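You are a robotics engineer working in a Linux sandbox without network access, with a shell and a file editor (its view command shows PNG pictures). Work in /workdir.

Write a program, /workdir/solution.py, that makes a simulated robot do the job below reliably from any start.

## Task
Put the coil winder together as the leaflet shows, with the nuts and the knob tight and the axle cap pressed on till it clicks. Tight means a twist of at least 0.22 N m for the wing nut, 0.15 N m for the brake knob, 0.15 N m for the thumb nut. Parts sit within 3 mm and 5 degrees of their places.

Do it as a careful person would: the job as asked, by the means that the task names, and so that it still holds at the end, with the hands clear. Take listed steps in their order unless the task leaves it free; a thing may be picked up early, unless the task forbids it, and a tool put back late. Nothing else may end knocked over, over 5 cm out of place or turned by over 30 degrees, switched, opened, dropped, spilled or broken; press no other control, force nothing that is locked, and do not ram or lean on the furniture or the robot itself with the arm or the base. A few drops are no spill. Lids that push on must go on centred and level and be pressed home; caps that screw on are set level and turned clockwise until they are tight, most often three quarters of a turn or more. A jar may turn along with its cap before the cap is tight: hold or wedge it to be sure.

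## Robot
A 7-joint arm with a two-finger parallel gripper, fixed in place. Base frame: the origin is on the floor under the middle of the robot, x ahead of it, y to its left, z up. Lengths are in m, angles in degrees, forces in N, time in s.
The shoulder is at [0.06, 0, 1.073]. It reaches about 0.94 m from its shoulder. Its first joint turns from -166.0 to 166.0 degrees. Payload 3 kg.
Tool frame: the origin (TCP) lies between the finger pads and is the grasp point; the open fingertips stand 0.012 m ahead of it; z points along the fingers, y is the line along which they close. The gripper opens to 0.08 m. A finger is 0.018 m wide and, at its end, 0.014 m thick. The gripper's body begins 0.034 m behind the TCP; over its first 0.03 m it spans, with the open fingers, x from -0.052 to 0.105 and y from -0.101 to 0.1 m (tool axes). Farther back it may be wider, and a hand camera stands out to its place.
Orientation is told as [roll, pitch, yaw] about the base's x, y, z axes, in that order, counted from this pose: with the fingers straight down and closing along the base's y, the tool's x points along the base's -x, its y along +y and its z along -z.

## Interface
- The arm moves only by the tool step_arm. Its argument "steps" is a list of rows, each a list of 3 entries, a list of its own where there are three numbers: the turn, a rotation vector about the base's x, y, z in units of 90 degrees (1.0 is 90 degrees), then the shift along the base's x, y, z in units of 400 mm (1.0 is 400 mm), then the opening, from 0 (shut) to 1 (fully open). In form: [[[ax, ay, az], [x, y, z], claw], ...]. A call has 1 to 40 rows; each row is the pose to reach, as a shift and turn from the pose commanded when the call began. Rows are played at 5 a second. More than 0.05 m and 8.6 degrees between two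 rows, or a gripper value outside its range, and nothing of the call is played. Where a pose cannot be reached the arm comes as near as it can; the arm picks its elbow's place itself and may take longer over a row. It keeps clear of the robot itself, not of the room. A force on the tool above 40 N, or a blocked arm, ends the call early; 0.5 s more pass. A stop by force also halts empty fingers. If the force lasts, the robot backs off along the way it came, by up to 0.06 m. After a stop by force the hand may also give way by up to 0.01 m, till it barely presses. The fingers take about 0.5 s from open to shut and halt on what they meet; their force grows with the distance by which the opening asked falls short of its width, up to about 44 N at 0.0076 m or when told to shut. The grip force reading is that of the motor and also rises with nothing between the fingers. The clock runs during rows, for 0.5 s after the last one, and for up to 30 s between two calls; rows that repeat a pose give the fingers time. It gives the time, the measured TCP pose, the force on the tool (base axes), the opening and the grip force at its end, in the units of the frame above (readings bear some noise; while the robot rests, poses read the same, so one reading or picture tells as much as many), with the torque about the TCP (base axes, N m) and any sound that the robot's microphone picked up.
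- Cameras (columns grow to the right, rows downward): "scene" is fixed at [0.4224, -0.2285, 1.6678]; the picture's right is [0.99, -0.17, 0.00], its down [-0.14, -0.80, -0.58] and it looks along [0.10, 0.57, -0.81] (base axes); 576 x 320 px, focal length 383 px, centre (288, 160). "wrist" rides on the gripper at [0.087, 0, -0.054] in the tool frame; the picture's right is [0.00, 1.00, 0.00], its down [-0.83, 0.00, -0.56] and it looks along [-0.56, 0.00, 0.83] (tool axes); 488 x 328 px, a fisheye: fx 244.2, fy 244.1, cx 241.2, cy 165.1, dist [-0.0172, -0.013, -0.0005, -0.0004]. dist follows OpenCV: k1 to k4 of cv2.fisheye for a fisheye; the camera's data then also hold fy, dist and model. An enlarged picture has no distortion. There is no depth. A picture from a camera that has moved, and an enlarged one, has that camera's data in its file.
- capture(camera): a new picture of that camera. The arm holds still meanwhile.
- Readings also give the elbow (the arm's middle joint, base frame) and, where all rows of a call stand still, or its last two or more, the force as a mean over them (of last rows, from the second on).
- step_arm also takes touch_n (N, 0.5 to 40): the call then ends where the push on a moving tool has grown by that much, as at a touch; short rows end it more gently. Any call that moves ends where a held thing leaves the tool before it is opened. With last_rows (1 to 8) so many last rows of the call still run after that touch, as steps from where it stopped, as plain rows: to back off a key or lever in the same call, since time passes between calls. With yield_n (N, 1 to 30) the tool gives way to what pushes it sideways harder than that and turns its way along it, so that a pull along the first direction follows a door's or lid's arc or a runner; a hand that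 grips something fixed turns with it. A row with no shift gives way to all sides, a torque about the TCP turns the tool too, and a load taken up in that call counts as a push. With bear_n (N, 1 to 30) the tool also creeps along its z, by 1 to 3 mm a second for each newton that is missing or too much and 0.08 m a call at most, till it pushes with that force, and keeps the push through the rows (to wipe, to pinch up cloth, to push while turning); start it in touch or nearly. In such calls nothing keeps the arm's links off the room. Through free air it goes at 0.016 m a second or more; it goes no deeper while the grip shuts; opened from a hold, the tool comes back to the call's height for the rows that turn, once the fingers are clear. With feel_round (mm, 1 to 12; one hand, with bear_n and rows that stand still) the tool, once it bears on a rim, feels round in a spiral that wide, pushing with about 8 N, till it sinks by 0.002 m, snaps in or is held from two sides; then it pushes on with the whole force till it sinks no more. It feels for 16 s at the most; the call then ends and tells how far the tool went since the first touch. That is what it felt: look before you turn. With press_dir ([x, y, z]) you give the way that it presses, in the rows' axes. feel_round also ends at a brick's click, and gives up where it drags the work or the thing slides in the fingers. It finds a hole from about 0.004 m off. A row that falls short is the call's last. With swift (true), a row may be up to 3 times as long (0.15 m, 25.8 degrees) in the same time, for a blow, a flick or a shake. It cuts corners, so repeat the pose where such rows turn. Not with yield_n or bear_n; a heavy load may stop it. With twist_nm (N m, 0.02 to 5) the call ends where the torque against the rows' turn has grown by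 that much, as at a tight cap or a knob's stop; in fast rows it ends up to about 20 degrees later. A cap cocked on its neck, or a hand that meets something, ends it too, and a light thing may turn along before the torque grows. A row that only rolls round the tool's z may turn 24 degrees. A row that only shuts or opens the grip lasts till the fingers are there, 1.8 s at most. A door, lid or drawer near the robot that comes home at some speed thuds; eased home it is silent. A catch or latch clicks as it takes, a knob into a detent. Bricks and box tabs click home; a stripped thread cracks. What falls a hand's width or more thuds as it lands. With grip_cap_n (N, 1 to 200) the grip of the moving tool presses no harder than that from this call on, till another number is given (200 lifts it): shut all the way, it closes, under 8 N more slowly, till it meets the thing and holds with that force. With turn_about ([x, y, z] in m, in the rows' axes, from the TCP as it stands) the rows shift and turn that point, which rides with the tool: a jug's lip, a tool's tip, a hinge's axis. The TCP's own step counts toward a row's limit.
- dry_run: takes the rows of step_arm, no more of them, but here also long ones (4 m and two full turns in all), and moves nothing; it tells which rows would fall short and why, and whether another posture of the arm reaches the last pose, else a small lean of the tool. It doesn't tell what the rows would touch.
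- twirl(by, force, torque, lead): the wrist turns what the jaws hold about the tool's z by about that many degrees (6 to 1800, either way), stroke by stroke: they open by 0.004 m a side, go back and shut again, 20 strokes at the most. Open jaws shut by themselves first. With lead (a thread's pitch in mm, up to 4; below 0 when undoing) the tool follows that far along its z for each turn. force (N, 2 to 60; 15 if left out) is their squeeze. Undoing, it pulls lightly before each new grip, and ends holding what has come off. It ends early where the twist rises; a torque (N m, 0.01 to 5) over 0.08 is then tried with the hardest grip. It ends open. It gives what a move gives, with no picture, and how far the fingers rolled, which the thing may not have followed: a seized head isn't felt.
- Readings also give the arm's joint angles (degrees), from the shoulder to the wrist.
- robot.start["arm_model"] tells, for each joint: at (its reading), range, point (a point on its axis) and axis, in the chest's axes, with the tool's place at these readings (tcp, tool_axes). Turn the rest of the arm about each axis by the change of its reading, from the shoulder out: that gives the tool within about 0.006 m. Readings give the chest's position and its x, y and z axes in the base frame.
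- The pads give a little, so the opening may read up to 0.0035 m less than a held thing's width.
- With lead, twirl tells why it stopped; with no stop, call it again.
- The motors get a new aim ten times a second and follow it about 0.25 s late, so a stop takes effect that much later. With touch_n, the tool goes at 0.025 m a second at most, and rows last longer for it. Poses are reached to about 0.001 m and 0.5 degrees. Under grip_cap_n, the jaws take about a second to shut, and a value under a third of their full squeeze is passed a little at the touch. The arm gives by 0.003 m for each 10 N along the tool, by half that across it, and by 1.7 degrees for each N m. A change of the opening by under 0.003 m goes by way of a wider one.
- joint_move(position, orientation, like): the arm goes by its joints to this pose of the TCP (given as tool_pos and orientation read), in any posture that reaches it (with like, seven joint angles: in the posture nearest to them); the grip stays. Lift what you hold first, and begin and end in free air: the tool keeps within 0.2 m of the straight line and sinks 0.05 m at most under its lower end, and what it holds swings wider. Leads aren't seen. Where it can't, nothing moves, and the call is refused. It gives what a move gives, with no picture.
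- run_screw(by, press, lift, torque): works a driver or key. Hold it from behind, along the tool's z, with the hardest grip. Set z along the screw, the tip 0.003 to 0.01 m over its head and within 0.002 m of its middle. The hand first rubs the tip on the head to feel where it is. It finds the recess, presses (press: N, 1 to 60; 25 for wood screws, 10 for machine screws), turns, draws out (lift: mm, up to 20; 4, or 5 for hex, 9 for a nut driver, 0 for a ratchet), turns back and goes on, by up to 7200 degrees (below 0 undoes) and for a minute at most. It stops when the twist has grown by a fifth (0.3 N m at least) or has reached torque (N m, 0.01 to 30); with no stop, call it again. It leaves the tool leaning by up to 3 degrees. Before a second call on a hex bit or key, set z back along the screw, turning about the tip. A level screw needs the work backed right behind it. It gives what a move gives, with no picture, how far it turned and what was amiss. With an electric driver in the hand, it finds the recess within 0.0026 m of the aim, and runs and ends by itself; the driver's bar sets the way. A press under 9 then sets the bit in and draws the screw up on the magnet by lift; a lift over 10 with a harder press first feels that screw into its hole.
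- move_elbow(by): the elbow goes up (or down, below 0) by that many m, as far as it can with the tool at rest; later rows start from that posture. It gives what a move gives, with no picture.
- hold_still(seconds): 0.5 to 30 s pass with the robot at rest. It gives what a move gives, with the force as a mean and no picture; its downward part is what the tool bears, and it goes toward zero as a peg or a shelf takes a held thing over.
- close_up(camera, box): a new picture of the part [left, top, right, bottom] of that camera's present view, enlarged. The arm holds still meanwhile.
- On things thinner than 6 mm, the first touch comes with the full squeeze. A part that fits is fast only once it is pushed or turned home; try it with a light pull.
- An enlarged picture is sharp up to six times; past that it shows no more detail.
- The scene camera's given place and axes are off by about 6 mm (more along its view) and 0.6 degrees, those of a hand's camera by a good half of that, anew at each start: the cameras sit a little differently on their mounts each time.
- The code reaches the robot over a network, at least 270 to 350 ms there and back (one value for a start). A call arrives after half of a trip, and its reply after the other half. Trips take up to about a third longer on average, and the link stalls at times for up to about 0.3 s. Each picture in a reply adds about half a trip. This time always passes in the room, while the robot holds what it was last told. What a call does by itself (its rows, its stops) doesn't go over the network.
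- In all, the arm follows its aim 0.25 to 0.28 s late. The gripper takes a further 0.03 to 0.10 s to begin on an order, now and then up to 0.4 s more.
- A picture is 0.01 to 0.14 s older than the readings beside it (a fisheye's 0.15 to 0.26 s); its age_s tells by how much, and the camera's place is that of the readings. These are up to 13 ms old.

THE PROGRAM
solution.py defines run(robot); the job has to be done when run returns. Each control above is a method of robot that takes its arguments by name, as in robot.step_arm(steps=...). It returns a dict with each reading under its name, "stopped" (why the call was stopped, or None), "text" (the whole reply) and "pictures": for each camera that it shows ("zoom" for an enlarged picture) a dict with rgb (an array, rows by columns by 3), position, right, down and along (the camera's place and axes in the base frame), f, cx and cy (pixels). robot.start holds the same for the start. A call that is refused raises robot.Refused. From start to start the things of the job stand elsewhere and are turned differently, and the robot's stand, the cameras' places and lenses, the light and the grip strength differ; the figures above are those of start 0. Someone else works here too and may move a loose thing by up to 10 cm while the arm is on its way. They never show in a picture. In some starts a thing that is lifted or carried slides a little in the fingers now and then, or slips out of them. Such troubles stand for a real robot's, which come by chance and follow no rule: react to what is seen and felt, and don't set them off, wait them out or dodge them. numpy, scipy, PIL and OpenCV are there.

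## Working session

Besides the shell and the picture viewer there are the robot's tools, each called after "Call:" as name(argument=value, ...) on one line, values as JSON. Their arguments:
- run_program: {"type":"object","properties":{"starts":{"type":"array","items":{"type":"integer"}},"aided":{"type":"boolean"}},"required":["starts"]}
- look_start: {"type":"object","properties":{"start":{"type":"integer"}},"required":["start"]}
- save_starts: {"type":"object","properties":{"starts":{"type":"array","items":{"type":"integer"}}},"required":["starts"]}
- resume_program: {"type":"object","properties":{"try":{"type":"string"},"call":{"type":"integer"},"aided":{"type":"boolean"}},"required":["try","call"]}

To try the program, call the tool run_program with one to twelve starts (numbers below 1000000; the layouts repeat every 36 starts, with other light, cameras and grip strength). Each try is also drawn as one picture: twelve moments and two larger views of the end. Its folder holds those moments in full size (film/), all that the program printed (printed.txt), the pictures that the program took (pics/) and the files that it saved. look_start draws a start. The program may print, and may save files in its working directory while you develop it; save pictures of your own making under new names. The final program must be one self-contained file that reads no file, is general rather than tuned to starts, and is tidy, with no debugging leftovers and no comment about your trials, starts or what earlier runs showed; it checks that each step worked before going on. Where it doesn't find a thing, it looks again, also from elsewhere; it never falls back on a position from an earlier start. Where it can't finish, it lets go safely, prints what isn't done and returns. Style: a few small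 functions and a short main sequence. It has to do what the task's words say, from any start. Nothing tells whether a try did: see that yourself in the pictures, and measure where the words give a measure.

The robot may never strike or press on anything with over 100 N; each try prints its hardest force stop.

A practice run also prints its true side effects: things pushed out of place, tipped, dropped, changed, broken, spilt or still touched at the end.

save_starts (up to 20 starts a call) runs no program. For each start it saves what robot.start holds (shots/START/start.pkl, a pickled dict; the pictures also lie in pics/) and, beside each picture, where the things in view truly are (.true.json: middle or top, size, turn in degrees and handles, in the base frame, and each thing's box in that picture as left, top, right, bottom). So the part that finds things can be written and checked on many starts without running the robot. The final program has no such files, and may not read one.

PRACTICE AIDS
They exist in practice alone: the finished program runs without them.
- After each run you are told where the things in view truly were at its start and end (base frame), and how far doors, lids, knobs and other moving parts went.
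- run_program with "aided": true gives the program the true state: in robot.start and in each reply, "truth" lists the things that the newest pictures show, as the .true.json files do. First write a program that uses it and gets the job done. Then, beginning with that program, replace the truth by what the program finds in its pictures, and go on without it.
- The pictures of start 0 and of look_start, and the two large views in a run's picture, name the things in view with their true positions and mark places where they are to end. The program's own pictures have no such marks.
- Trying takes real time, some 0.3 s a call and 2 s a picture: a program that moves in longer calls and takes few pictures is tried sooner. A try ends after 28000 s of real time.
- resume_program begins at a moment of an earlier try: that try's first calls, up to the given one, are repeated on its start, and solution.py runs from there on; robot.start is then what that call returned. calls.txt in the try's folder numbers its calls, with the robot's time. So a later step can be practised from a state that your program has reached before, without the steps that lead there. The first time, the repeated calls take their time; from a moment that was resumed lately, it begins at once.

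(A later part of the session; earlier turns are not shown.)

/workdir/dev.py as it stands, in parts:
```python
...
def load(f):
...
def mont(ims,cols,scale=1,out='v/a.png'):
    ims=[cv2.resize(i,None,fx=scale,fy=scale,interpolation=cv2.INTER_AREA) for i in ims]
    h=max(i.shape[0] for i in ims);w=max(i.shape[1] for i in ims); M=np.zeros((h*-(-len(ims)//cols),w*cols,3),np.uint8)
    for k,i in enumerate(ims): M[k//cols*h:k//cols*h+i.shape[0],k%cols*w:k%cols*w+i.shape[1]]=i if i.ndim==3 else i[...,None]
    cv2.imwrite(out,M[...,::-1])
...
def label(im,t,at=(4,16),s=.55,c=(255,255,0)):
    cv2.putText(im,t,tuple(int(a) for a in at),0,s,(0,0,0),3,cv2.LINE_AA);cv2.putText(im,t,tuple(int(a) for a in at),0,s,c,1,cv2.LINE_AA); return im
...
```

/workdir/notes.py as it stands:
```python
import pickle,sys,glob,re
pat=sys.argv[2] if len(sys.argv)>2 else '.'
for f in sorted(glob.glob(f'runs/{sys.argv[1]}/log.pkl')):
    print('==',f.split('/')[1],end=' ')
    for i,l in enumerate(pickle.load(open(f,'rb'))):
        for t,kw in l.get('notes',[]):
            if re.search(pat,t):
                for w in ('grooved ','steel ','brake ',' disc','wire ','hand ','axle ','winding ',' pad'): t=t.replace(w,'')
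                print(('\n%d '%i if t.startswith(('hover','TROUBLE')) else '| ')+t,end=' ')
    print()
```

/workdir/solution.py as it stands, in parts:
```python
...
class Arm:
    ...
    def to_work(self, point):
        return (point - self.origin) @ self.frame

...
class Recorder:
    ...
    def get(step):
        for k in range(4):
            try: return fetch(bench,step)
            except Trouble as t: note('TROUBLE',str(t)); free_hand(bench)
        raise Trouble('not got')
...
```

Call:
run_program(starts=[36,1,4,82,2,5,6,8,9,14,44], aided=true)

```text
start 36: the program ran to its end; ended at 752 s after 460 calls; force stops 0; side effects: none; picture: runs/028_start36/film.png
truly, at the start (base frame, m): cork disc middle [0.769, 0.192, 0.744], turned -3.0 degrees; wire spool middle [0.2, 0.674, 0.765], turned -158.0 degrees; felt pad middle [0.233, 0.772, 0.744], turned 19.0 degrees; felt pad middle [0.427, 0.325, 0.744], turned -138.0 degrees; steel spring middle [0.492, 0.216, 0.75], turned -8.0 degrees; grooved roller middle [0.31, 0.385, 0.746], turned -55.0 degrees; grooved roller middle [0.467, 0.293, 0.746], turned 13.0 degrees; grooved roller middle [0.233, 0.411, 0.746], turned -159.0 degrees; grooved roller middle [0.661, 0.245, 0.746], turned -80.0 degrees; grooved roller middle [0.546, 0.23, 0.746], turned -166.0 degrees; roller cover middle [0.705, 0.053, 0.744], turned 125.0 degrees; hand wheel middle [0.865, 0.356, 0.762], turned -147.0 degrees; winding mandrel middle [0.306, 0.631, 0.81], turned -11.0 degrees; wing nut middle [0.396, 0.747, 0.75], turned 21.0 degrees; brake knob middle [0.356, 0.426, 0.746], turned -101.0 degrees; thumb nut middle [0.304, 0.521, 0.744], turned -91.0 degrees
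truly, at the end (base frame, m): wire spool middle [0.2, 0.674, 0.765], turned -158.0 degrees; felt pad middle [0.233, 0.772, 0.744], turned 19.0 degrees; felt pad middle [0.427, 0.325, 0.744], turned -138.0 degrees; steel spring middle [0.492, 0.216, 0.75], turned -8.0 degrees; grooved roller middle [0.31, 0.385, 0.746], turned -55.0 degrees; grooved roller middle [0.467, 0.293, 0.746], turned 13.0 degrees; grooved roller middle [0.233, 0.411, 0.746], turned -159.0 degrees; grooved roller middle [0.546, 0.23, 0.746], turned -166.0 degrees; roller cover middle [0.516, 0.442, 0.773], turned 135.0 degrees; winding mandrel middle [0.306, 0.631, 0.81], turned -11.0 degrees; wing nut middle [0.396, 0.747, 0.75], turned 21.0 degrees; brake knob middle [0.356, 0.426, 0.746], turned -101.0 degrees; thumb nut middle [0.492, 0.419, 0.782], turned -154.0 degrees; thumb nut middle [0.343, 0.295, 0.744], turned -11.0 degrees; axle cap middle [0.244, 0.581, 0.747], turned 104.0 degrees; wooden block middle [0.306, 0.631, 0.753], turned -11.0 degrees
The thumb nut: its thread does not catch this way up.
The thumb nut: it slipped out of the fingers.
## calls 461 sim 751.0 real 1080

start 1: the program ran to its end; ended at 1303 s after 807 calls; force stops 0; side effects: none; picture: runs/028_start1/film.png
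truly, at the start (base frame, m): cork disc middle [0.718, 0.002, 0.744], turned 173.0 degrees; wire spool middle [0.326, 0.693, 0.765], turned 109.0 degrees; felt pad middle [0.063, 0.446, 0.744], turned 89.0 degrees; felt pad middle [0.43, 0.141, 0.744], turned 4.0 degrees; steel spring middle [0.065, 0.518, 0.75], turned 54.0 degrees; grooved roller middle [0.514, 0.419, 0.746], turned -145.0 degrees; grooved roller middle [0.528, -0.018, 0.746], turned -168.0 degrees; grooved roller middle [0.805, 0.304, 0.746], turned -159.0 degrees; grooved roller middle [0.304, 0.295, 0.746], turned 100.0 degrees; grooved roller middle [0.243, 0.317, 0.746], turned 49.0 degrees; roller cover middle [0.664, 0.141, 0.744], turned 96.0 degrees; hand wheel middle [0.796, 0.071, 0.762], turned 89.0 degrees; winding mandrel middle [0.146, 0.55, 0.81], turned -34.0 degrees; wing nut middle [0.121, 0.42, 0.75], turned 92.0 degrees; brake knob middle [0.376, 0.632, 0.746], turned -71.0 degrees; thumb nut middle [0.21, 0.382, 0.744], turned -3.0 degrees
truly, at the end (base frame, m): cork disc middle [0.718, 0.002, 0.744], turned 173.0 degrees; wire spool middle [0.326, 0.693, 0.765], turned 109.0 degrees; felt pad middle [0.393, 0.425, 0.768], turned 59.0 degrees; felt pad middle [0.393, 0.425, 0.76], turned -5.0 degrees; steel spring middle [0.392, 0.425, 0.782], turned 13.0 degrees; grooved roller middle [0.514, 0.419, 0.746], turned -145.0 degrees; grooved roller middle [0.528, -0.018, 0.746], turned -168.0 degrees; grooved roller middle [0.304, 0.295, 0.746], turned 100.0 degrees; grooved roller middle [0.243, 0.317, 0.746], turned 49.0 degrees; roller cover middle [0.664, 0.141, 0.744], turned 96.0 degrees; hand wheel middle [0.796, 0.071, 0.762], turned 89.0 degrees; winding mandrel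 middle [0.146, 0.55, 0.81], turned -34.0 degrees; wing nut middle [0.121, 0.42, 0.75], turned 92.0 degrees; brake knob middle [0.393, 0.424, 0.798], turned -164.0 degrees; thumb nut middle [0.21, 0.382, 0.744], turned -3.0 degrees; thumb nut middle [0.367, 0.271, 0.744], turned -142.0 degrees
The felt pad: the fingers did not get hold of it.
The felt pad: it slipped out of the fingers.
The brake knob: it slipped out of the fingers.
The brake knob: it slipped out of the fingers.
The brake knob: its thread does not catch this way up.
The brake knob: the fingers met something on the way down.
The brake knob: its thread does not catch this way up.
## calls 807 sim 1302.5 real 1567

start 4: the program ran to its end; ended at 1728 s after 910 calls; force stops 1, the hardest at 40 N; side effects: none; picture: runs/028_start4/film.png
truly, at the start (base frame, m): cork disc middle [0.777, -0.267, 0.744], turned 117.0 degrees; wire spool middle [0.408, 0.043, 0.765], turned 149.0 degrees; felt pad middle [0.673, 0.029, 0.744], turned -115.0 degrees; felt pad middle [0.472, -0.267, 0.744], turned 116.0 degrees; steel spring middle [0.684, 0.173, 0.75], turned 115.0 degrees; grooved roller middle [0.542, -0.19, 0.746], turned -64.0 degrees; grooved roller middle [0.476, 0.088, 0.746], turned -174.0 degrees; grooved roller middle [0.372, -0.064, 0.746], turned 104.0 degrees; grooved roller middle [0.678, -0.194, 0.746], turned 53.0 degrees; grooved roller middle [0.343, 0.369, 0.746], turned 164.0 degrees; roller cover middle [0.423, -0.356, 0.744], turned -34.0 degrees; hand wheel middle [0.443, -0.165, 0.762], turned -38.0 degrees; winding mandrel middle [0.551, 0.3, 0.81], turned -94.0 degrees; wing nut middle [0.393, 0.171, 0.75], turned 166.0 degrees; brake knob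 middle [0.552, 0.42, 0.746], turned 16.0 degrees; thumb nut middle [0.369, 0.285, 0.744], turned -114.0 degrees
truly, at the end (base frame, m): cork disc middle [0.777, -0.267, 0.744], turned 117.0 degrees; wire spool middle [0.408, 0.043, 0.765], turned 149.0 degrees; felt pad middle [0.673, 0.029, 0.744], turned -115.0 degrees; felt pad middle [0.472, -0.267, 0.744], turned 116.0 degrees; steel spring middle [0.684, 0.173, 0.75], turned 115.0 degrees; grooved roller middle [0.542, -0.19, 0.746], turned -64.0 degrees; grooved roller middle [0.476, 0.088, 0.746], turned -174.0 degrees; grooved roller middle [0.372, -0.064, 0.746], turned 104.0 degrees; grooved roller middle [0.678, -0.194, 0.746], turned 53.0 degrees; grooved roller middle [0.343, 0.369, 0.746], turned 164.0 degrees; roller cover middle [0.423, -0.356, 0.744], turned -34.0 degrees; hand wheel middle [0.443, -0.165, 0.762], turned -38.0 degrees; winding mandrel middle [0.523, -0.022, 0.759], turned -110.0 degrees; wing nut middle [0.393, 0.171, 0.75], turned 166.0 degrees; brake knob middle [0.552, 0.42, 0.746], turned 16.0 degrees; thumb nut middle [0.369, 0.285, 0.744], turned -114.0 degrees
The winding mandrel: it does not sit in its place.
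The winding mandrel: it does not go on.
While putting it down: there is no room to put it down.
The winding mandrel: it does not sit in its place.
The winding mandrel: it does not sit in its place.
The winding mandrel: it does not sit in its place.
The winding mandrel: it does not sit in its place.
The winding mandrel: it does not sit in its place.
The winding mandrel: it does not sit in its place.
The winding mandrel: it does not sit in its place.
## calls 911 sim 1728.1 real 2957

start 82: the program ran to its end; ended at 1953 s after 872 calls; force stops 1, the hardest at 40 N; side effects: none; picture: runs/028_start82/film.png
truly, at the start (base frame, m): cork disc middle [0.216, -0.622, 0.744], turned 15.0 degrees; wire spool middle [0.689, 0.011, 0.765], turned -93.0 degrees; felt pad middle [0.397, -0.157, 0.744], turned -71.0 degrees; felt pad middle [0.298, -0.552, 0.744], turned 169.0 degrees; steel spring middle [0.28, -0.267, 0.75], turned 35.0 degrees; grooved roller middle [0.536, -0.158, 0.746], turned 51.0 degrees; grooved roller middle [0.433, -0.097, 0.746], turned -104.0 degrees; grooved roller middle [0.233, -0.272, 0.746], turned -119.0 degrees; grooved roller middle [0.256, -0.213, 0.746], turned 67.0 degrees; grooved roller middle [0.314, -0.229, 0.746], turned -82.0 degrees; roller cover middle [0.085, -0.44, 0.744], turned -101.0 degrees; hand wheel middle [0.207, -0.371, 0.762], turned 19.0 degrees; winding mandrel middle [0.732, -0.153, 0.81], turned -131.0 degrees; wing nut middle [0.511, 0.021, 0.75], turned -65.0 degrees; brake knob middle [0.599, -0.145, 0.746], turned 171.0 degrees; thumb nut middle [0.641, -0.238, 0.744], turned 29.0 degrees
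truly, at the end (base frame, m): cork disc middle [0.219, -0.675, 0.744], turned 26.0 degrees; felt pad middle [0.397, -0.157, 0.744], turned -71.0 degrees; felt pad middle [0.298, -0.552, 0.744], turned 169.0 degrees; grooved roller middle [0.433, -0.097, 0.746], turned -104.0 degrees; grooved roller middle [0.233, -0.272, 0.746], turned -119.0 degrees; grooved roller middle [0.256, -0.213, 0.746], turned 67.0 degrees; grooved roller middle [0.314, -0.229, 0.746], turned -82.0 degrees; roller cover middle [0.085, -0.44, 0.744], turned -101.0 degrees; hand wheel middle [0.206, -0.371, 0.762], turned 19.0 degrees; winding mandrel middle [0.207, -0.622, 0.751], turned 174.0 degrees; thumb nut middle [0.256, -0.319, 0.744], turned -165.0 degrees; enamel mug middle [0.286, -0.951, 0.78], turned 5.0 degrees; coil winder leaflet middle [0.626, -0.493, 0.873], turned -127.0 degrees
 not sit in its place.
The winding mandrel: it slipped out of the fingers.
The winding mandrel: it slipped out of the fingers.
The winding mandrel: the arm did not get through: out of reach.
While putting it down: it slipped out of the fingers.
The winding mandrel: it does not go on.
The winding mandrel: it does not go on.
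The winding mandrel: it is not where it was seen.
The winding mandrel: it cannot be gripped squarely.
Traceback (most recent call last):
  File "solution.py", line 1579, in _job
    if kind is MANDREL: carry_out(bench,step); note('DONE',kind.name)
                        ~~~~~~~~~^^^^^^^^^^^^
  File "solution.py", line 1450, in carry_out
    if fetch(bench, step):
       ~~~~~^^^^^^^^^^^^^
  File "solution.py", line 1239, in fetch
    drag(bench, part)
    ~~~~^^^^^^^^^^^^^
  File "solution.py", line 1219, in drag
    arm.feel(pose.raised(-10), 0.7, 2)
    ~~~~~~~~^^^^^^^^^^^^^^^^^^^^^^^^^^
  File "solution.py", line 230, in feel
    self.play(self.path(self.aim, pose, pace) + [pose], touch_n=force)
    ~~~~~~~~~^^^^^^^^^^^^^^^^^^^^^^^^^^^^^^^^^^^^^^^^^^^^^^^^^^^^^^^^^
  File "solution.py", line 209, in play
    self.reading = self.robot.step_arm(steps=self.rows(batch), **options)
                   ~~~~~~~~~~~~~~~~~~~^^^^^^^^^^^^^^^^^^^^^^^^^^^^^^^^^^^
  File "solution.py", line 1510, in call
    assert _tm.time()-s.t0<3300,'too long'
           ^^^^^^^^^^^^^^^^^^^^
AssertionError: too long

During handling of the above exception, another exception occurred:

Traceback (most recent call last):
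  File "solution.py", line 1517, in run
    try: _job(REC)
         ~~~~^^^^^
  File "solution.py", line 1583, in _job
    note('TROUBLE FAIL',name,_tb.format_exc()[-200:]); free_hand(bench)
                                                       ~~~~~~~~~^^^^^^^
  File "solution.py", line 1442, in free_hand
    let_go(arm, 25)
    ~~~~~~^^^^^^^^^
  File "solution.py", line 1153, in let_go
    arm.fingers(arm.opening + 8)
    ~~~~~~~~~~~^^^^^^^^^^^^^^^^^
  File "solution.py", line 235, in fingers
    self.play([self.aim] * 2, grip_cap_n=force)
    ~~~~~~~~~^^^^^^^^^^^^^^^^^^^^^^^^^^^^^^^^^^
  File "solution.py", line 209, in play
    self.reading = self.robot.step_arm(steps=self.rows(batch), **options)
                   ~~~~~~~~~~~~~~~~~~~^^^^^^^^^^^^^^^^^^^^^^^^^^^^^^^^^^^
  File "solution.py", line 1510, in call
    assert _tm.time()-s.t0<3300,'too long'
           ^^^^^^^^^^^^^^^^^^^^
AssertionError: too long

## calls 873 sim 1952.4 real 3300

start 2: the program ran to its end; ended at 1935 s after 811 calls; force stops 0; side effects: none; picture: runs/028_start2/film.png
truly, at the start (base frame, m): cork disc middle [0.507, 0.14, 0.744], turned -23.0 degrees; wire spool middle [0.023, 0.636, 0.765], turned -148.0 degrees; felt pad middle [0.222, 0.392, 0.744], turned -126.0 degrees; felt pad middle [0.357, 0.18, 0.744], turned 77.0 degrees; steel spring middle [0.157, 0.38, 0.75], turned 83.0 degrees; grooved roller middle [0.33, 0.335, 0.746], turned 167.0 degrees; grooved roller middle [0.593, 0.145, 0.746], turned 167.0 degrees; grooved roller middle [0.278, 0.279, 0.746], turned -74.0 degrees; grooved roller middle [0.387, 0.3, 0.746], turned -12.0 degrees; grooved roller middle [0.255, 0.429, 0.746], turned 157.0 degrees; roller cover middle [0.636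, 0.329, 0.744], turned -126.0 degrees; hand wheel middle [0.523, 0.276, 0.762], turned 162.0 degrees; winding mandrel middle [0.15, 0.825, 0.81], turned -62.0 degrees; wing nut middle [0.173, 0.508, 0.75], turned 102.0 degrees; brake knob middle [0.123, 0.478, 0.746], turned 98.0 degrees; thumb nut middle [0.2, 0.444, 0.744], turned 20.0 degrees
truly, at the end (base frame, m): cork disc middle [0.507, 0.14, 0.744], turned -23.0 degrees; wire spool middle [0.023, 0.636, 0.765], turned -148.0 degrees; felt pad middle [0.222, 0.392, 0.744], turned -126.0 degrees; felt pad middle [0.357, 0.18, 0.744], turned 77.0 degrees; steel spring middle [0.157, 0.38, 0.75], turned 83.0 degrees; grooved roller middle [0.294, 0.306, 0.746], turned 158.0 degrees; grooved roller middle [0.593, 0.145, 0.746], turned 167.0 degrees; grooved roller middle [0.278, 0.279, 0.746], turned -74.0 degrees; grooved roller middle [0.387, 0.3, 0.746], turned -12.0 degrees; grooved roller middle [0.255, 0.429, 0.746], turned 157.0 degrees; roller cover middle [0.636, 0.329, 0.744], turned -126.0 degrees; hand wheel middle [0.523, 0.276, 0.762], turned 162.0 degrees; winding mandrel middle [0.361, 0.45, 0.764], turned 36.0 degrees; wing nut middle [0.173, 0.508, 0.75], turned 102.0 degrees; brake knob middle [0.123, 0.478, 0.746], turned 98.0 degrees; thumb nut middle [0.2, 0.444, 0.744], turned 20.0 degrees
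is MANDREL: carry_out(bench,step); note('DONE',kind.name)
                        ~~~~~~~~~^^^^^^^^^^^^
  File "solution.py", line 1450, in carry_out
    if fetch(bench, step):
       ~~~~~^^^^^^^^^^^^^
  File "solution.py", line 1239, in fetch
    drag(bench, part)
    ~~~~^^^^^^^^^^^^^
  File "solution.py", line 1201, in drag
    pose = next((pose for poses in options for pose in good_poses(bench, poses, 0, 0.5)), None)
  File "solution.py", line 1201, in <genexpr>
    pose = next((pose for poses in options for pose in good_poses(bench, poses, 0, 0.5)), None)
                                                       ~~~~~~~~~~^^^^^^^^^^^^^^^^^^^^^^
  File "solution.py", line 1067, in good_poses
    if any(arm.can_follow(stops[1:] + [pose]) for stops in arm.routes(pose, pose.at[2] + 70)):
       ~~~^^^^^^^^^^^^^^^^^^^^^^^^^^^^^^^^^^^^^^^^^^^^^^^^^^^^^^^^^^^^^^^^^^^^^^^^^^^^^^^^^^^
  File "solution.py", line 1067, in <genexpr>
    if any(arm.can_follow(stops[1:] + [pose]) for stops in arm.routes(pose, pose.at[2] + 70)):
           ~~~~~~~~~~~~~~^^^^^^^^^^^^^^^^^^^^
  File "solution.py", line 203, in can_follow
    return "would fall short" not in self.robot.dry_run(steps=self.rows(poses))["text"]
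                                     ~~~~~~~~~~~~~~~~~~^^^^^^^^^^^^^^^^^^^^^^^^
  File "solution.py", line 1510, in call
    assert _tm.time()-s.t0<3300,'too long'
           ^^^^^^^^^^^^^^^^^^^^
AssertionError: too long

During handling of the above exception, another exception occurred:

Traceback (most recent call last):
  File "solution.py", line 1517, in run
    try: _job(REC)
         ~~~~^^^^^
  File "solution.py", line 1583, in _job
    note('TROUBLE FAIL',name,_tb.format_exc()[-200:]); free_hand(bench)
                                                       ~~~~~~~~~^^^^^^^
  File "solution.py", line 1442, in free_hand
    let_go(arm, 25)
    ~~~~~~^^^^^^^^^
  File "solution.py", line 1153, in let_go
    arm.fingers(arm.opening + 8)
    ~~~~~~~~~~~^^^^^^^^^^^^^^^^^
  File "solution.py", line 235, in fingers
    self.play([self.aim] * 2, grip_cap_n=force)
    ~~~~~~~~~^^^^^^^^^^^^^^^^^^^^^^^^^^^^^^^^^^
  File "solution.py", line 209, in play
    self.reading = self.robot.step_arm(steps=self.rows(batch), **options)
                   ~~~~~~~~~~~~~~~~~~~^^^^^^^^^^^^^^^^^^^^^^^^^^^^^^^^^^^
  File "solution.py", line 1510, in call
    assert _tm.time()-s.t0<3300,'too long'
           ^^^^^^^^^^^^^^^^^^^^
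AssertionError: too long

## calls 812 sim 1934.5 real 3329

start 5: the program ran to its end; ended at 1442 s after 871 calls; force stops 0; side effects: none; picture: runs/028_start5/film.png
truly, at the start (base frame, m): cork disc middle [0.817, 0.317, 0.744], turned -174.0 degrees; wire spool middle [0.184, 0.478, 0.765], turned 130.0 degrees; felt pad middle [0.097, 0.588, 0.744], turned -144.0 degrees; felt pad middle [0.676, 0.045, 0.744], turned 99.0 degrees; steel spring middle [0.346, 0.701, 0.75], turned 140.0 degrees; grooved roller middle [0.403, 0.558, 0.746], turned -150.0 degrees; grooved roller middle [0.549, 0.397, 0.746], turned 103.0 degrees; grooved roller middle [0.324, 0.357, 0.746], turned -145.0 degrees; grooved roller middle [0.501, 0.165, 0.746], turned 164.0 degrees; grooved roller middle [0.583, 0.069, 0.746], turned -17.0 degrees; roller cover middle [0.73, -0.039, 0.744], turned -53.0 degrees; hand wheel middle [0.393, 0.239, 0.762], turned -17.0 degrees; winding mandrel middle [0.3, 0.537, 0.81], turned -65.0 degrees; wing nut middle [0.136, 0.536, 0.75], turned 85.0 degrees; brake knob middle [0.281, 0.442, 0.746], turned -150.0 degrees; thumb nut middle [0.201, 0.661, 0.744], turned 116.0 degrees
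truly, at the end (base frame, m): wire spool middle [0.393, 0.442, 0.789], turned 110.0 degrees; felt pad middle [0.428, 0.389, 0.768], turned -154.0 degrees; felt pad middle [0.429, 0.389, 0.76], turned 160.0 degrees; grooved roller middle [0.495, 0.308, 0.762], turned 162.0 degrees; grooved roller middle [0.452, 0.351, 0.762], turned 124.0 degrees; roller cover middle [0.481, 0.336, 0.773], turned -45.0 degrees; hand wheel middle [0.592, 0.259, 0.798], turned -44.0 degrees; winding mandrel middle [0.553, 0.27, 0.82], turned -105.0 degrees; wing nut middle [0.392, 0.442, 0.824], turned 82.0 degrees; brake knob middle [0.429, 0.389, 0.798], turned 26.0 degrees; thumb nut middle [0.457, 0.313, 0.782], turned -15.0 degrees; thumb nut middle [0.505, 0.361, 0.782], turned -16.0 degrees; axle cap middle [0.592, 0.26, 0.8], turned -169.0 degrees; coil winder leaflet middle [0.62, 0.532, 0.873], turned -46.0 degrees; wooden block middle [0.3, 0.537, 0.753], turned -65.0 degrees
The coil winder is put together.
## calls 872 sim 1441.5 real 1777

start 6: the program ran to its end; ended at 1490 s after 888 calls; force stops 0; side effects: none; picture: runs/028_start6/film.png
truly, at the start (base frame, m): cork disc middle [0.559, 0.13, 0.744], turned -102.0 degrees; wire spool middle [0.378, 0.308, 0.765], turned 141.0 degrees; felt pad middle [0.144, 0.574, 0.744], turned 43.0 degrees; felt pad middle [0.389, 0.171, 0.744], turned -42.0 degrees; steel spring middle [0.576, 0.467, 0.75], turned 138.0 degrees; grooved roller middle [0.267, 0.314, 0.746], turned 112.0 degrees; grooved roller middle [0.65, 0.184, 0.746], turned 42.0 degrees; grooved roller middle [0.425, 0.205, 0.746], turned -162.0 degrees; grooved roller middle [0.595, 0.051, 0.746], turned 164.0 degrees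; grooved roller middle [0.503, 0.168, 0.746], turned 147.0 degrees; roller cover middle [0.699, 0.109, 0.744], turned -49.0 degrees; hand wheel middle [0.775, 0.206, 0.762], turned -161.0 degrees; winding mandrel middle [0.378, 0.614, 0.81], turned -64.0 degrees; wing nut middle [0.214, 0.534, 0.75], turned 59.0 degrees; brake knob middle [0.266, 0.494, 0.746], turned 35.0 degrees; thumb nut middle [0.416, 0.566, 0.744], turned -74.0 degrees
truly, at the end (base frame, m): wire spool middle [0.427, 0.478, 0.789], turned 151.0 degrees; felt pad middle [0.464, 0.424, 0.76], turned 53.0 degrees; felt pad middle [0.464, 0.424, 0.768], turned -21.0 degrees; grooved roller middle [0.53, 0.343, 0.762], turned -119.0 degrees; grooved roller middle [0.534, 0.369, 0.762], turned -59.0 degrees; roller cover middle [0.517, 0.372, 0.773], turned -45.0 degrees; hand wheel middle [0.627, 0.295, 0.798], turned -45.0 degrees; winding mandrel middle [0.588, 0.305, 0.82], turned -94.0 degrees; wing nut middle [0.428, 0.477, 0.824], turned -104.0 degrees; brake knob middle [0.464, 0.424, 0.798], turned -25.0 degrees; thumb nut middle [0.54, 0.396, 0.782], turned 150.0 degrees; thumb nut middle [0.492, 0.348, 0.782], turned -146.0 degrees; axle cap middle [0.627, 0.295, 0.8], turned -171.0 degrees; coil winder leaflet middle [0.691, 0.541, 0.873], turned -43.0 degrees; wooden block middle [0.378, 0.614, 0.753], turned -64.0 degrees
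The grooved roller: it has slid in the fingers.
The thumb nut: the fingers did not get hold of it.
The coil winder is put together.
## calls 889 sim 1489.8 real 1840

start 8: the program ran to its end; ended at 1336 s after 803 calls; force stops 0; side effects: none; picture: runs/028_start8/film.png
truly, at the start (base frame, m): cork disc middle [0.677, 0.062, 0.744], turned 97.0 degrees; wire spool middle [0.261, 0.627, 0.765], turned -105.0 degrees; felt pad middle [0.132, 0.527, 0.744], turned -86.0 degrees; felt pad middle [0.666, 0.302, 0.744], turned 34.0 degrees; steel spring middle [0.115, 0.642, 0.75], turned 15.0 degrees; grooved roller middle [0.178, 0.487, 0.746], turned -155.0 degrees; grooved roller middle [0.193, 0.368, 0.746], turned -95.0 degrees; grooved roller middle [0.63, 0.129, 0.746], turned 157.0 degrees; grooved roller middle [0.432, 0.294, 0.746], turned -74.0 degrees; grooved roller middle [0.379, 0.238, 0.746], turned -22.0 degrees; roller cover middle [0.577, 0.23, 0.744], turned 131.0 degrees; hand wheel middle [0.362, 0.393, 0.762], turned -135.0 degrees; winding mandrel middle [0.184, 0.571, 0.81], turned -51.0 degrees; wing nut middle [0.105, 0.583, 0.75], turned 53.0 degrees; brake knob middle [0.273, 0.404, 0.746], turned -45.0 degrees; thumb nut middle [0.074, 0.741, 0.744], turned 122.0 degrees
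truly, at the end (base frame, m): wire spool middle [0.357, 0.548, 0.789], turned -115.0 degrees; felt pad middle [0.393, 0.495, 0.768], turned -166.0 degrees; felt pad middle [0.393, 0.495, 0.76], turned 103.0 degrees; grooved roller middle [0.464, 0.44, 0.762], turned -76.0 degrees; grooved roller middle [0.459, 0.414, 0.762], turned -42.0 degrees; roller cover middle [0.446, 0.443, 0.773], turned 135.0 degrees; hand wheel middle [0.557, 0.366, 0.798], turned -45.0 degrees; winding mandrel middle [0.517, 0.376, 0.82], turned -91.0 degrees; wing nut middle [0.357, 0.548, 0.824], turned -85.0 degrees; brake knob middle [0.393, 0.495, 0.798], turned -105.0 degrees; thumb nut middle [0.421, 0.419, 0.782], turned 3.0 degrees; thumb nut middle [0.47, 0.467, 0.782], turned 82.0 degrees; axle cap middle [0.556, 0.366, 0.8], turned -29.0 degrees; coil winder leaflet middle [0.682, 0.584, 0.873], turned -59.0 degrees; wooden block middle [0.184, 0.571, 0.753], turned -51.0 degrees
The coil winder is put together.
## calls 804 sim 1335.6 real 1661

start 9: the program ran to its end; ended at 1639 s after 1030 calls; force stops 0; side effects: none; picture: runs/028_start9/film.png
truly, at the start (base frame, m): cork disc middle [0.612, 0.227, 0.744], turned 114.0 degrees; wire spool middle [0.177, 0.471, 0.765], turned -144.0 degrees; felt pad middle [0.413, 0.422, 0.744], turned -132.0 degrees; felt pad middle [0.503, 0.259, 0.744], turned 27.0 degrees; steel spring middle [0.204, 0.632, 0.75], turned -135.0 degrees; grooved roller middle [0.314, 0.365, 0.746], turned 52.0 degrees; grooved roller middle [0.27, 0.577, 0.746], turned 47.0 degrees; grooved roller middle [0.306, 0.534, 0.746], turned 23.0 degrees; grooved roller middle [0.434, 0.278, 0.746], turned 64.0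 degrees; grooved roller middle [0.5, 0.142, 0.746], turned 153.0 degrees; roller cover middle [0.734, 0.127, 0.744], turned -80.0 degrees; hand wheel middle [0.764, 0.273, 0.762], turned 143.0 degrees; winding mandrel middle [0.343, 0.74, 0.81], turned -73.0 degrees; wing nut middle [0.315, 0.429, 0.75], turned -61.0 degrees; brake knob middle [0.415, 0.354, 0.746], turned 42.0 degrees; thumb nut middle [0.096, 0.672, 0.744], turned 162.0 degrees
truly, at the end (base frame, m): wire spool middle [0.392, 0.584, 0.789], turned -163.0 degrees; felt pad middle [0.429, 0.531, 0.76], turned -172.0 degrees; felt pad middle [0.428, 0.53, 0.768], turned 47.0 degrees; grooved roller middle [0.495, 0.449, 0.762], turned 13.0 degrees; grooved roller middle [0.499, 0.475, 0.762], turned -32.0 degrees; grooved roller middle [0.453, 0.492, 0.762], turned -68.0 degrees; roller cover middle [0.481, 0.477, 0.773], turned -45.0 degrees; hand wheel middle [0.592, 0.401, 0.798], turned -45.0 degrees; winding mandrel middle [0.553, 0.412, 0.82], turned -96.0 degrees; wing nut middle [0.392, 0.583, 0.824], turned -89.0 degrees; brake knob middle [0.429, 0.53, 0.798], turned -117.0 degrees; thumb nut middle [0.457, 0.454, 0.782], turned 38.0 degrees; thumb nut middle [0.505, 0.502, 0.782], turned -44.0 degrees; axle cap middle [0.592, 0.401, 0.8], turned -105.0 degrees; coil winder leaflet middle [0.661, 0.634, 0.873], turned -44.0 degrees
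The coil winder is put together.
## calls 1031 sim 1638.5 real 2037

start 14: the program ran to its end; ended at 1801 s after 1189 calls; force stops 0; side effects: none; picture: runs/028_start14/film.png
truly, at the start (base frame, m): cork disc middle [0.617, 0.145, 0.744], turned -67.0 degrees; wire spool middle [0.053, 0.706, 0.765], turned 27.0 degrees; felt pad middle [0.208, 0.471, 0.744], turned -72.0 degrees; felt pad middle [0.658, 0.338, 0.744], turned -142.0 degrees; steel spring middle [0.268, 0.772, 0.75], turned -20.0 degrees; grooved roller middle [0.196, 0.569, 0.746], turned -153.0 degrees; grooved roller middle [0.148, 0.384, 0.746], turned 2.0 degrees; grooved roller middle [0.616, 0.266, 0.746], turned 49.0 degrees; grooved roller middle [0.595, 0.053, 0.746], turned -170.0 degrees; grooved roller middle [0.396, 0.587, 0.746], turned -20.0 degrees; roller cover middle [0.478, 0.151, 0.744], turned 153.0 degrees; hand wheel middle [0.417, 0.213, 0.762], turned 46.0 degrees; winding mandrel middle [0.171, 0.669, 0.81], turned -76.0 degrees; wing nut middle [0.165, 0.441, 0.75], turned -63.0 degrees; brake knob middle [0.259, 0.341, 0.746], turned 154.0 degrees; thumb nut middle [0.249, 0.615, 0.744], turned 170.0 degrees
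truly, at the end (base frame, m): wire spool middle [0.321, 0.512, 0.789], turned -3.0 degrees; felt pad middle [0.358, 0.459, 0.76], turned -82.0 degrees; felt pad middle [0.358, 0.46, 0.768], turned -102.0 degrees; grooved roller middle [0.424, 0.379, 0.762], turned 112.0 degrees; grooved roller middle [0.382, 0.422, 0.762], turned 169.0 degrees; roller cover middle [0.41, 0.408, 0.773], turned 135.0 degrees; hand wheel middle [0.521, 0.33, 0.798], turned -45.0 degrees; winding mandrel middle [0.482, 0.341, 0.82], turned -116.0 degrees; wing nut middle [0.322, 0.513, 0.824], turned -80.0 degrees; brake knob middle [0.358, 0.46, 0.798], turned 130.0 degrees; thumb nut middle [0.386, 0.383, 0.782], turned 33.0 degrees; thumb nut middle [0.434, 0.431, 0.782], turned 111.0 degrees; axle cap middle [0.521, 0.33, 0.8], turned -70.0 degrees; coil winder leaflet middle [0.564, 0.616, 0.873], turned -45.0 degrees
The steel spring: it has slid in the fingers.
The hand wheel: the fingers did not get hold of it.
The coil winder is put together.
## calls 1190 sim 1800.7 real 2262

start 44: the program ran to its end; ended at 1731 s after 1075 calls; force stops 1, the hardest at 40 N; side effects: none; picture: runs/028_start44/film.png
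truly, at the start (base frame, m): cork disc middle [0.677, 0.062, 0.744], turned 97.0 degrees; wire spool middle [0.261, 0.627, 0.765], turned -105.0 degrees; felt pad middle [0.132, 0.527, 0.744], turned -86.0 degrees; felt pad middle [0.666, 0.302, 0.744], turned 34.0 degrees; steel spring middle [0.115, 0.642, 0.75], turned 15.0 degrees; grooved roller middle [0.178, 0.487, 0.746], turned -155.0 degrees; grooved roller middle [0.193, 0.368, 0.746], turned -95.0 degrees; grooved roller middle [0.63, 0.129, 0.746], turned 157.0 degrees; grooved roller middle [0.432, 0.294, 0.746], turned -74.0 degrees; grooved roller middle [0.379, 0.238, 0.746], turned -22.0 degrees; roller cover middle [0.577, 0.23, 0.744], turned 131.0 degrees; hand wheel middle [0.362, 0.393, 0.762], turned -135.0 degrees; winding mandrel middle [0.184, 0.571, 0.81], turned -51.0 degrees; wing nut middle [0.105, 0.583, 0.75], turned 53.0 degrees; brake knob middle [0.273, 0.404, 0.746], turned -45.0 degrees; thumb nut middle [0.074, 0.741, 0.744], turned 122.0 degrees
truly, at the end (base frame, m): wire spool middle [0.357, 0.548, 0.789], turned -115.0 degrees; felt pad middle [0.393, 0.495, 0.768], turned -118.0 degrees; felt pad middle [0.394, 0.495, 0.76], turned 30.0 degrees; steel spring middle [0.393, 0.495, 0.782], turned -5.0 degrees; grooved roller middle [0.417, 0.456, 0.762], turned 108.0 degrees; grooved roller middle [0.459, 0.414, 0.762], turned 176.0 degrees; roller cover middle [0.446, 0.442, 0.773], turned 135.0 degrees; hand wheel middle [0.556, 0.365, 0.798], turned -45.0 degrees; winding mandrel middle [0.517, 0.376, 0.82], turned -89.0 degrees; wing nut middle [0.357, 0.548, 0.824], turned 94.0 degrees; brake knob middle [0.393, 0.495, 0.798], turned -94.0 degrees; thumb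 nut middle [0.47, 0.467, 0.782], turned -97.0 degrees; thumb nut middle [0.421, 0.419, 0.782], turned 68.0 degrees; axle cap middle [0.556, 0.366, 0.8], turned -28.0 degrees; coil winder leaflet middle [0.682, 0.584, 0.873], turned -59.0 degrees; wooden block middle [0.184, 0.571, 0.753], turned -51.0 degrees
The grooved roller: it slipped out of the fingers.
The roller cover: it slipped out of the fingers.
The roller cover: it slipped out of the fingers.
The felt pad: it slipped out of the fingers.
The winding mandrel: it slipped out of the fingers.
The coil winder is put together.
## calls 1076 sim 1730.6 real 2153
```

```bash
cd /workdir; cp -r src old/src028; cat > /tmp/a.py <<'E'
exec(open('dev.py').read())
ims=[]
for s in (4,82,2):
    arm,L=load(f'runs/028_start{s}/log.pkl'); n=0
    for l in L:
        for t,kw in l.get('notes',[]):
            if 'slack' in t: print(s,t)
            if t=='dangle scene':
                n+=1; p=L[l['i']-2]
                tr=[x for x in (l['r'].get('truth') or p['r'].get('truth') or []) if 'mandrel' in x['name']]
                arm.reading=l['reading']
                print(s,l['i'],p['notes'][0][0],[( ((arm.to_work(1000*np.array(x['middle']))-arm.at)@arm.axes).round(1)) for x in tr])
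                if n<5: ims.append(label(cv2.resize(l['pic']['rgb'],(300,300)),f"{s} {l['i']}"))
mont(ims,4)
E
python3 /tmp/a.py
```

```text
4 TROUBLE slack 3Traceback (most recent call last):
  File "/tmp/a.py", line 12, in <module>
    print(s,l['i'],p['notes'][0][0],[( ((arm.to_work(1000*np.array(x['middle']))-arm.at)@arm.axes).round(1)) for x in tr])
                                                                   ~^^^^^^^^^^
KeyError: 'middle'
```

View /workdir/v/a.png

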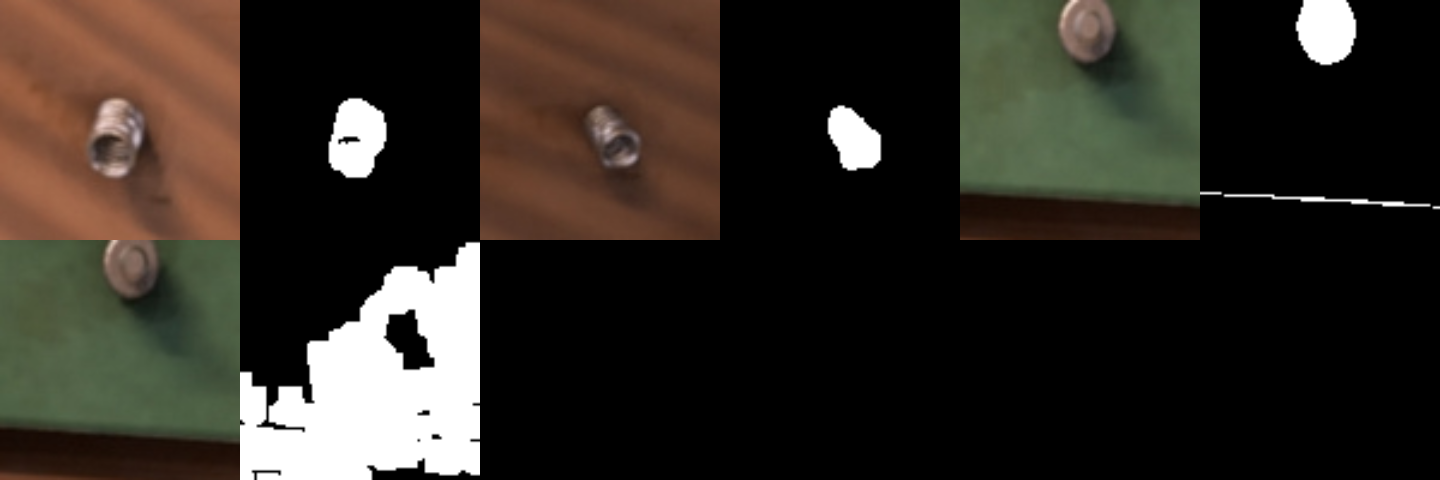

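```bash
cd /workdir; sed -i "s/x\['middle'\]/x.get('middle') or x.get('position') or x.get('centre') or x.get('center') or print(x)/" /tmp/a.py; python3 /tmp/a.py
```

```text
4 TROUBLE slack 3
4 238 dangle 6.4 4.5 [3. 2. 0.] [array([ 6.1,  0.7, 60. ])]
4 310 dangle 6.1 5.0 [1. 2. 0.] [array([ 0.1, -0. , 62.4])]
4 401 dangle 6.5 4.8 [ 1. -1. 0.] [array([-13. ,  -0.3,  53.5])]
4 470 dangle 6.2 4.7 [1. 4. 0.] [array([-4.5, -0.3, 58.8])]
4 540 dangle 6.7 5.5 [1. 1. 2.] [array([-3. ,  0.3, 59.1])]
4 640 dangle 6.1 5.1 [ 1. -4. 2.] [array([ 4.6,  0.2, 60.4])]
4 712 dangle 6.5 4.6 [-1. -4. -5.] [array([ 5.3, -0. , 60.2])]
4 782 dangle 5.9 6.2 [-1. -1. 4.] [array([42.5,  0.1,  6.7])]
4 873 dangle 6.2 5.9 [ 0. -3. -1.] [array([42.5, -0.1,  7.9])]
82 TROUBLE slack 1.5
82 155 dangle 6.3 3.3 [0. 2. 2.] [array([ 3.1,  0.1, 56.8])]
82 404 dangle 6.5 1.4 [1. 1. 1.] [array([-8.3, -0.2, 64.3])]
82 456 dangle 6.1 1.6 [1. 1. 4.] [array([-9.1, -0.1, 63.7])]
82 623 dangle 6.3 2.3 [ 0. 2. -2.] [array([-4.6, -0.2, 60.6])]
2 TROUBLE slack 6
2 170 dangle 6.7 6.6 [-1. -2. 1.] [array([-2.1,  0.1, 53.6])]
```

View /workdir/v/a.png

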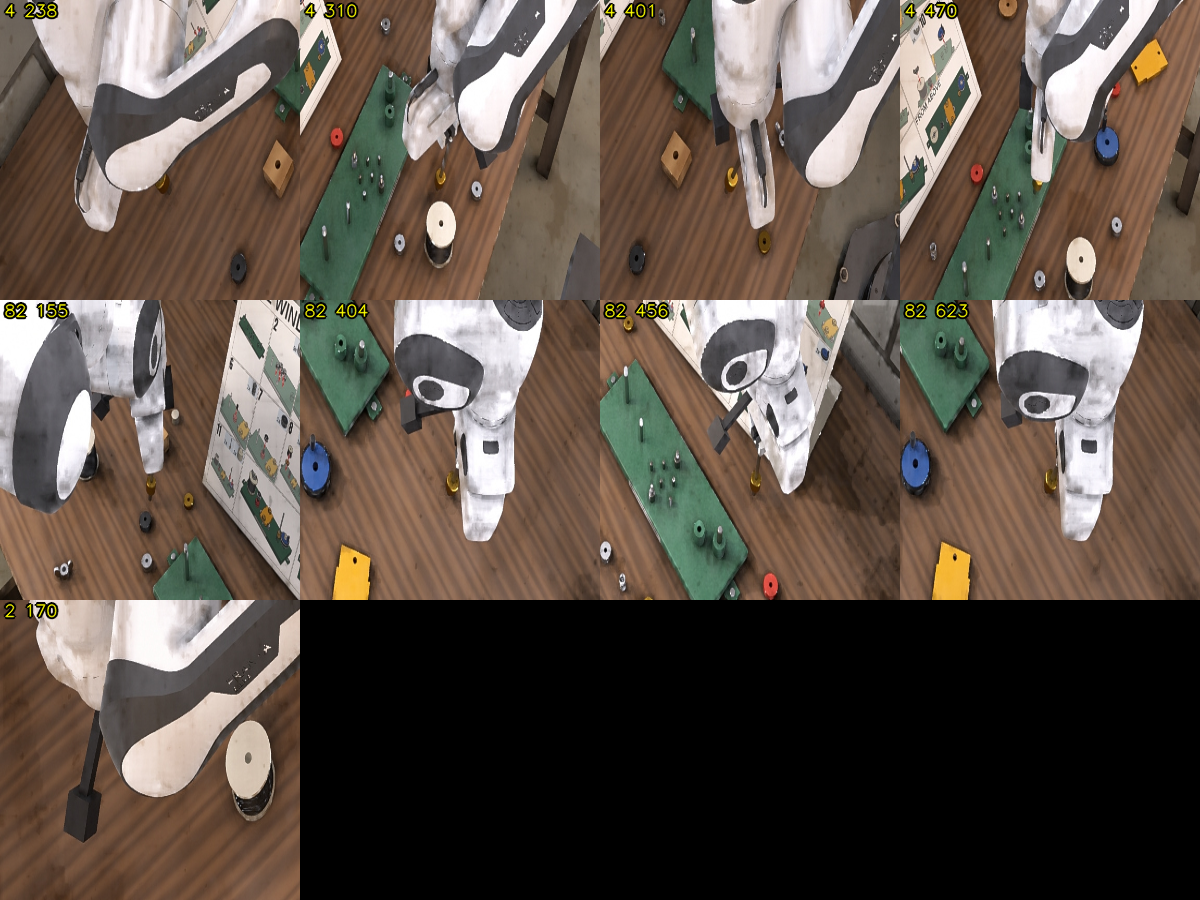

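```bash
cd /workdir; python3 notes.py '028_start4' 'TROUBLE|stray|down|drag|fallen|GOT|DONE|depth|felt|left|held' | cut -c1-330 | head -24; python3 notes.py '028_start2' 'TROUBLE|stray|down|drag|fallen|GOT|DONE|depth|felt|left|held' | cut -c1-250 | head -16
```

```text
== 028_start4 
103 TROUBLE slack 3 | held mandrel 0.32 [ 0. -0.1 -0. ] 6.4 
122 TROUBLE made mandrel [-300. 60. 3.] | stray mandrel 0.23 [-218.4 -34.2 12.2] 70.68 [-258.7 -13.8 0. ] 102:0.21 101:0.20 | stray mandrel 0.68 [-308.1 76.9 12.4] 94.0 [-331.3 120.6 0. ] 0:0.14 
158 hover fallen mandrel 290 0.0 | drag mandrel [-308.1 76.9 12.4] [-26. -15. 0.] | stray mandrel 0.24 [-217.6 -38.9 31.4] 97.06 [-259. -14.3 0. ] 70:0.22 56:0.21 | stray mandrel 0.65 [-321.5 69.7 12.4] 94.0 [-345.1 111.6 0. ] 0:0.10 
199 hover fallen mandrel 290 0.0 | drag mandrel [-321.5 69.7 12.4] [-26. -15. 0.] | stray mandrel 0.7 [-345.8 57.4 12.4] 94.0 [-365.6 108.4 0. ] 0:0.12 
226 hover fallen mandrel 292.9 -8 | held mandrel 0.09 [-1. 0.1 0. ] 5.9 | held mandrel 0.17 [-1.3 0. 0. ] 5.9 | depth 4.8 | left 7.5 
273 TROUBLE mandrel it does not sit in its place [-50.8 6.7 308.2] | stray mandrel 0.82 [107.2 -49.3 19.8] 97.89 [ 90.5 -91.6 0. ] 0:0.14 
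298 hover fallen mandrel 246.01 8 | held mandrel 0.12 [-0.7 0.9 0. ] 5.2 | held mandrel 0.2 [-5.3 -1.1 0. ] 5.2 | depth -8.01 | felt -5.81 [-0. -4.6 5.8] 
325 TROUBLE mandrel it does not go on [ 94.3 -6.7 156.2] 
350 TROUBLE down there is no room to put it down [-248.9 -32.2 146.4] | stray mandrel 0.24 [-217.2 -38.9 31.8] 97.77 [-258.9 -13.7 0. ] 55:0.19 0:0.19 | stray mandrel 0.8 [-281.5 -79.5 12.4] 94.0 [-250.4 -110.8 0. ] 0:0.08 
389 hover fallen mandrel 316.9 0 | held mandrel 0.02 [-0.4 0.7 0. ] 6.1 | held mandrel 0.09 [10.3 -2. -0. ] 6.1 | depth 4.6 | left -0.6 
434 TROUBLE mandrel it does not sit in its place [-47.9 6.4 307.8] | stray mandrel 0.77 [18.7 38.8 28.4] 94.0 [35.6 9.7 0. ] 0:0.09 
458 hover fallen mandrel 291.7 0 | held mandrel 0.13 [-10.8 0.5 0. ] 6.1 | held mandrel 0.14 [0.2 0.1 0. ] 6.1 | depth -6.27 | felt 12.62 [ -1.2 -1.3 -12.6] it sank and bears again, or is h | left 5.11 
504 TROUBLE mandrel it does not sit in its place [-50.6 6.6 307.8] | stray mandrel 0.76 [115. 3.1 34.6] 104.35 [129.5 -13.2 0. ] 94:0.54 92:0.46 
528 hover fallen mandrel 283.39 0 | held mandrel 0.12 [-8.6 0.2 -0. ] 6.0 | held mandrel 0.14 [-0. -0.8 -0. ] 6.0 | depth -7.21 | felt 10.77 [ -3.5 0.5 -10.8] it sank and bears again, or is h | left 7.13 
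577 TROUBLE mandrel it does not sit in its place [-50. 8.4 307.8] | stray mandrel 0.66 [80.8 31. 34.5] 104.12 [ 52.2 109.2 0. ] 94:0.46 83:0.25 
601 hover fallen mandrel 250 0.0 | drag mandrel [80.8 31. 34.5] [220. 0. 0.] | stray mandrel 0.65 [99.5 35.5 34.7] 104.58 [80.9 97.7 0. ] 94:0.42 70:0.30 
628 hover fallen mandrel 285.36 -8 | held mandrel 0.13 [ -9.3 -13.8 0. ] 5.6 | held mandrel 0.09 [ 0.8 -0.4 -0. ] 5.6 | depth 4.7 | left 4.1 
676 TROUBLE mandrel it does not sit in its place [-49.7 7.5 310.4] | stray mandrel 0.64 [ 43.9 -26.1 29. ] 96.25 [46. 21.9 0. ] 0:0.16 
700 hover fallen mandrel 270.44 -8 | held mandrel 0.11 [-1. 0.2 0. ] 5.8 | held mandrel 0.13 [-1.1 0.3 0. ] 5.8 | depth 4.69 | left 7.11 
746 TROUBLE mandrel it does not sit in its place [-50.5 8.2 306.5] | stray mandrel 0.74 [ 33.6 -53.1 28.4] 94.0 [46.2 4.1 0. ] 0:0.16 
770 hover fallen mandrel 257.6 0 | held mandrel 0.12 [-8.9 12.4 0.1] 5.8 | held mandrel 0.07 [ 0.9 -0.1 -0. ] 5.8 | depth 4.46 | left 0.44 
814 TROUBLE mandrel it does not sit in its place [-50.1 6.7 306.5] | stray mandrel 0.25 [-217.6 -38.2 30. ] 95.51 [-259.1 -13.8 0. ] 70:0.22 54:0.20 | stray mandrel 0.71 [ 154.7 -170.1 12.4] 94.0 [ 167.8 -150.4 0. ] 0:0.13 
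861 hover fallen mandrel 239.2 0 | held mandrel 0.08 [-0.1 -3.4 0. ] 5.4 | held mandrel 0.1 [-0.1 0.4 0. ] 5.4 | depth 4.02 | left 0.38 
== 028_start2 
101 TROUBLE slack 6 | held mandrel 0.21 [-0. 0.3 0. ] 6.1 
122 TROUBLE made mandrel [-340. 20. 3.] | stray mandrel 0.23 [-422.6 103.8 12.4] 94.0 [-384.5 129.6 0. ] 40:0.23 39:0.22 | stray mandrel 0.69 [-350.5 11.3 12.4] 94.0 [-391.7 -17.2 0. ] 0:0.16 
158 hover fallen mandrel 217.9 -15 | held mandrel 0.21 [-14.3 0.1 0. ] 6.3 | held mandrel 0.17 [ 0.1 -0.1 -0. ] 6.2 | depth -0.22 | felt 2.76 [-1.6 0.5 -2.8] | left 12.92 
208 TROUBLE mandrel it does not sit in its place [-47.5 -16.8 308.3] | stray mandrel 0.67 [ 97.6 -14.6 28.4] 94.0 [47.5 2.6 0. ] 76:0.42 0:0.19 
232 hover fallen mandrel 260 0.0 | drag mandrel [ 97.6 -14.6 28.4] [ 36.2 -135.2 0. ] | stray roller 0.93 [ 89.8 -153.7 0. ] 0.0 [ 86.8 -150.7 0. ] 11:0.49 11:0.49 | stray mandrel 0.68 [101.5 -14.1 28.4] 94.0 [77.3 3.7 0. ] 77:0.41 0:0.19 
274 hover fallen mandrel 260 0.0 | drag mandrel [101.5 -14.1 28.4] [ -0. -80. 0.] | stray mandrel 0.68 [101. -15.1 28.4] 94.0 [77.6 5. 0. ] 71:0.40 71:0.38 
302 hover fallen mandrel 260 0.0 | drag mandrel [101. -15.1 28.4] [ -0. -80. 0.] | stray mandrel 0.62 [101. -15.5 28.4] 94.0 [77.3 4.7 0. ] 72:0.40 0:0.18 
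330 hover fallen mandrel 260 0.0 | drag mandrel [101. -15.5 28.4] [ -0. -80. 0.] | stray mandrel 0.66 [100. -15.7 28.4] 94.0 [77.4 4.7 0. ] 78:0.42 77:0.42 
358 hover fallen mandrel 260 0.0 | drag mandrel [100. -15.7 28.4] [ -0. -80. 0.] | stray mandrel 0.67 [ 99.4 -14.9 28.4] 94.0 [76.3 5.5 0. ] 76:0.42 76:0.42 
386 hover fallen mandrel 260 0.0 | drag mandrel [ 99.4 -14.9 28.4] [ -0. -80. 0.] 
390 TROUBLE mandrel it cannot be gripped squarely [ 80.5 -91.6 48.9] | stray mandrel 0.65 [ 99.2 -15.1 28.4] 94.0 [75.8 4.7 0. ] 77:0.40 0:0.21 
416 hover fallen mandrel 260 0.0 | drag mandrel [ 99.2 -15.1 28.4] [ -0. -80. 0.] | stray mandrel 0.66 [ 99.4 -15.7 28.4] 94.0 [75.6 4.6 0. ] 76:0.40 0:0.19 
444 hover fallen mandrel 260 0.0 | drag mandrel [ 99.4 -15.7 28.4] [ -0. -80. 0.] | stray mandrel 0.64 [ 99. -15.2 28.4] 94.0 [76. 5. 0.] 76:0.41 0:0.18 
472 hover fallen mandrel 260 0.0 | drag mandrel [ 99. -15.2 28.4] [ -0. -80. 0.] | stray mandrel 0.65 [ 98.9 -15.6 28.4] 94.0 [75.6 4.8 0. ] 77:0.43 77:0.42 
500 hover fallen mandrel 260 0.0 | drag mandrel [ 98.9 -15.6 28.4] [ -0. -80. 0.] | stray mandrel 0.67 [ 98.4 -14.4 28.4] 94.0 [75.8 5.3 0. ] 74:0.42 74:0.39 
```

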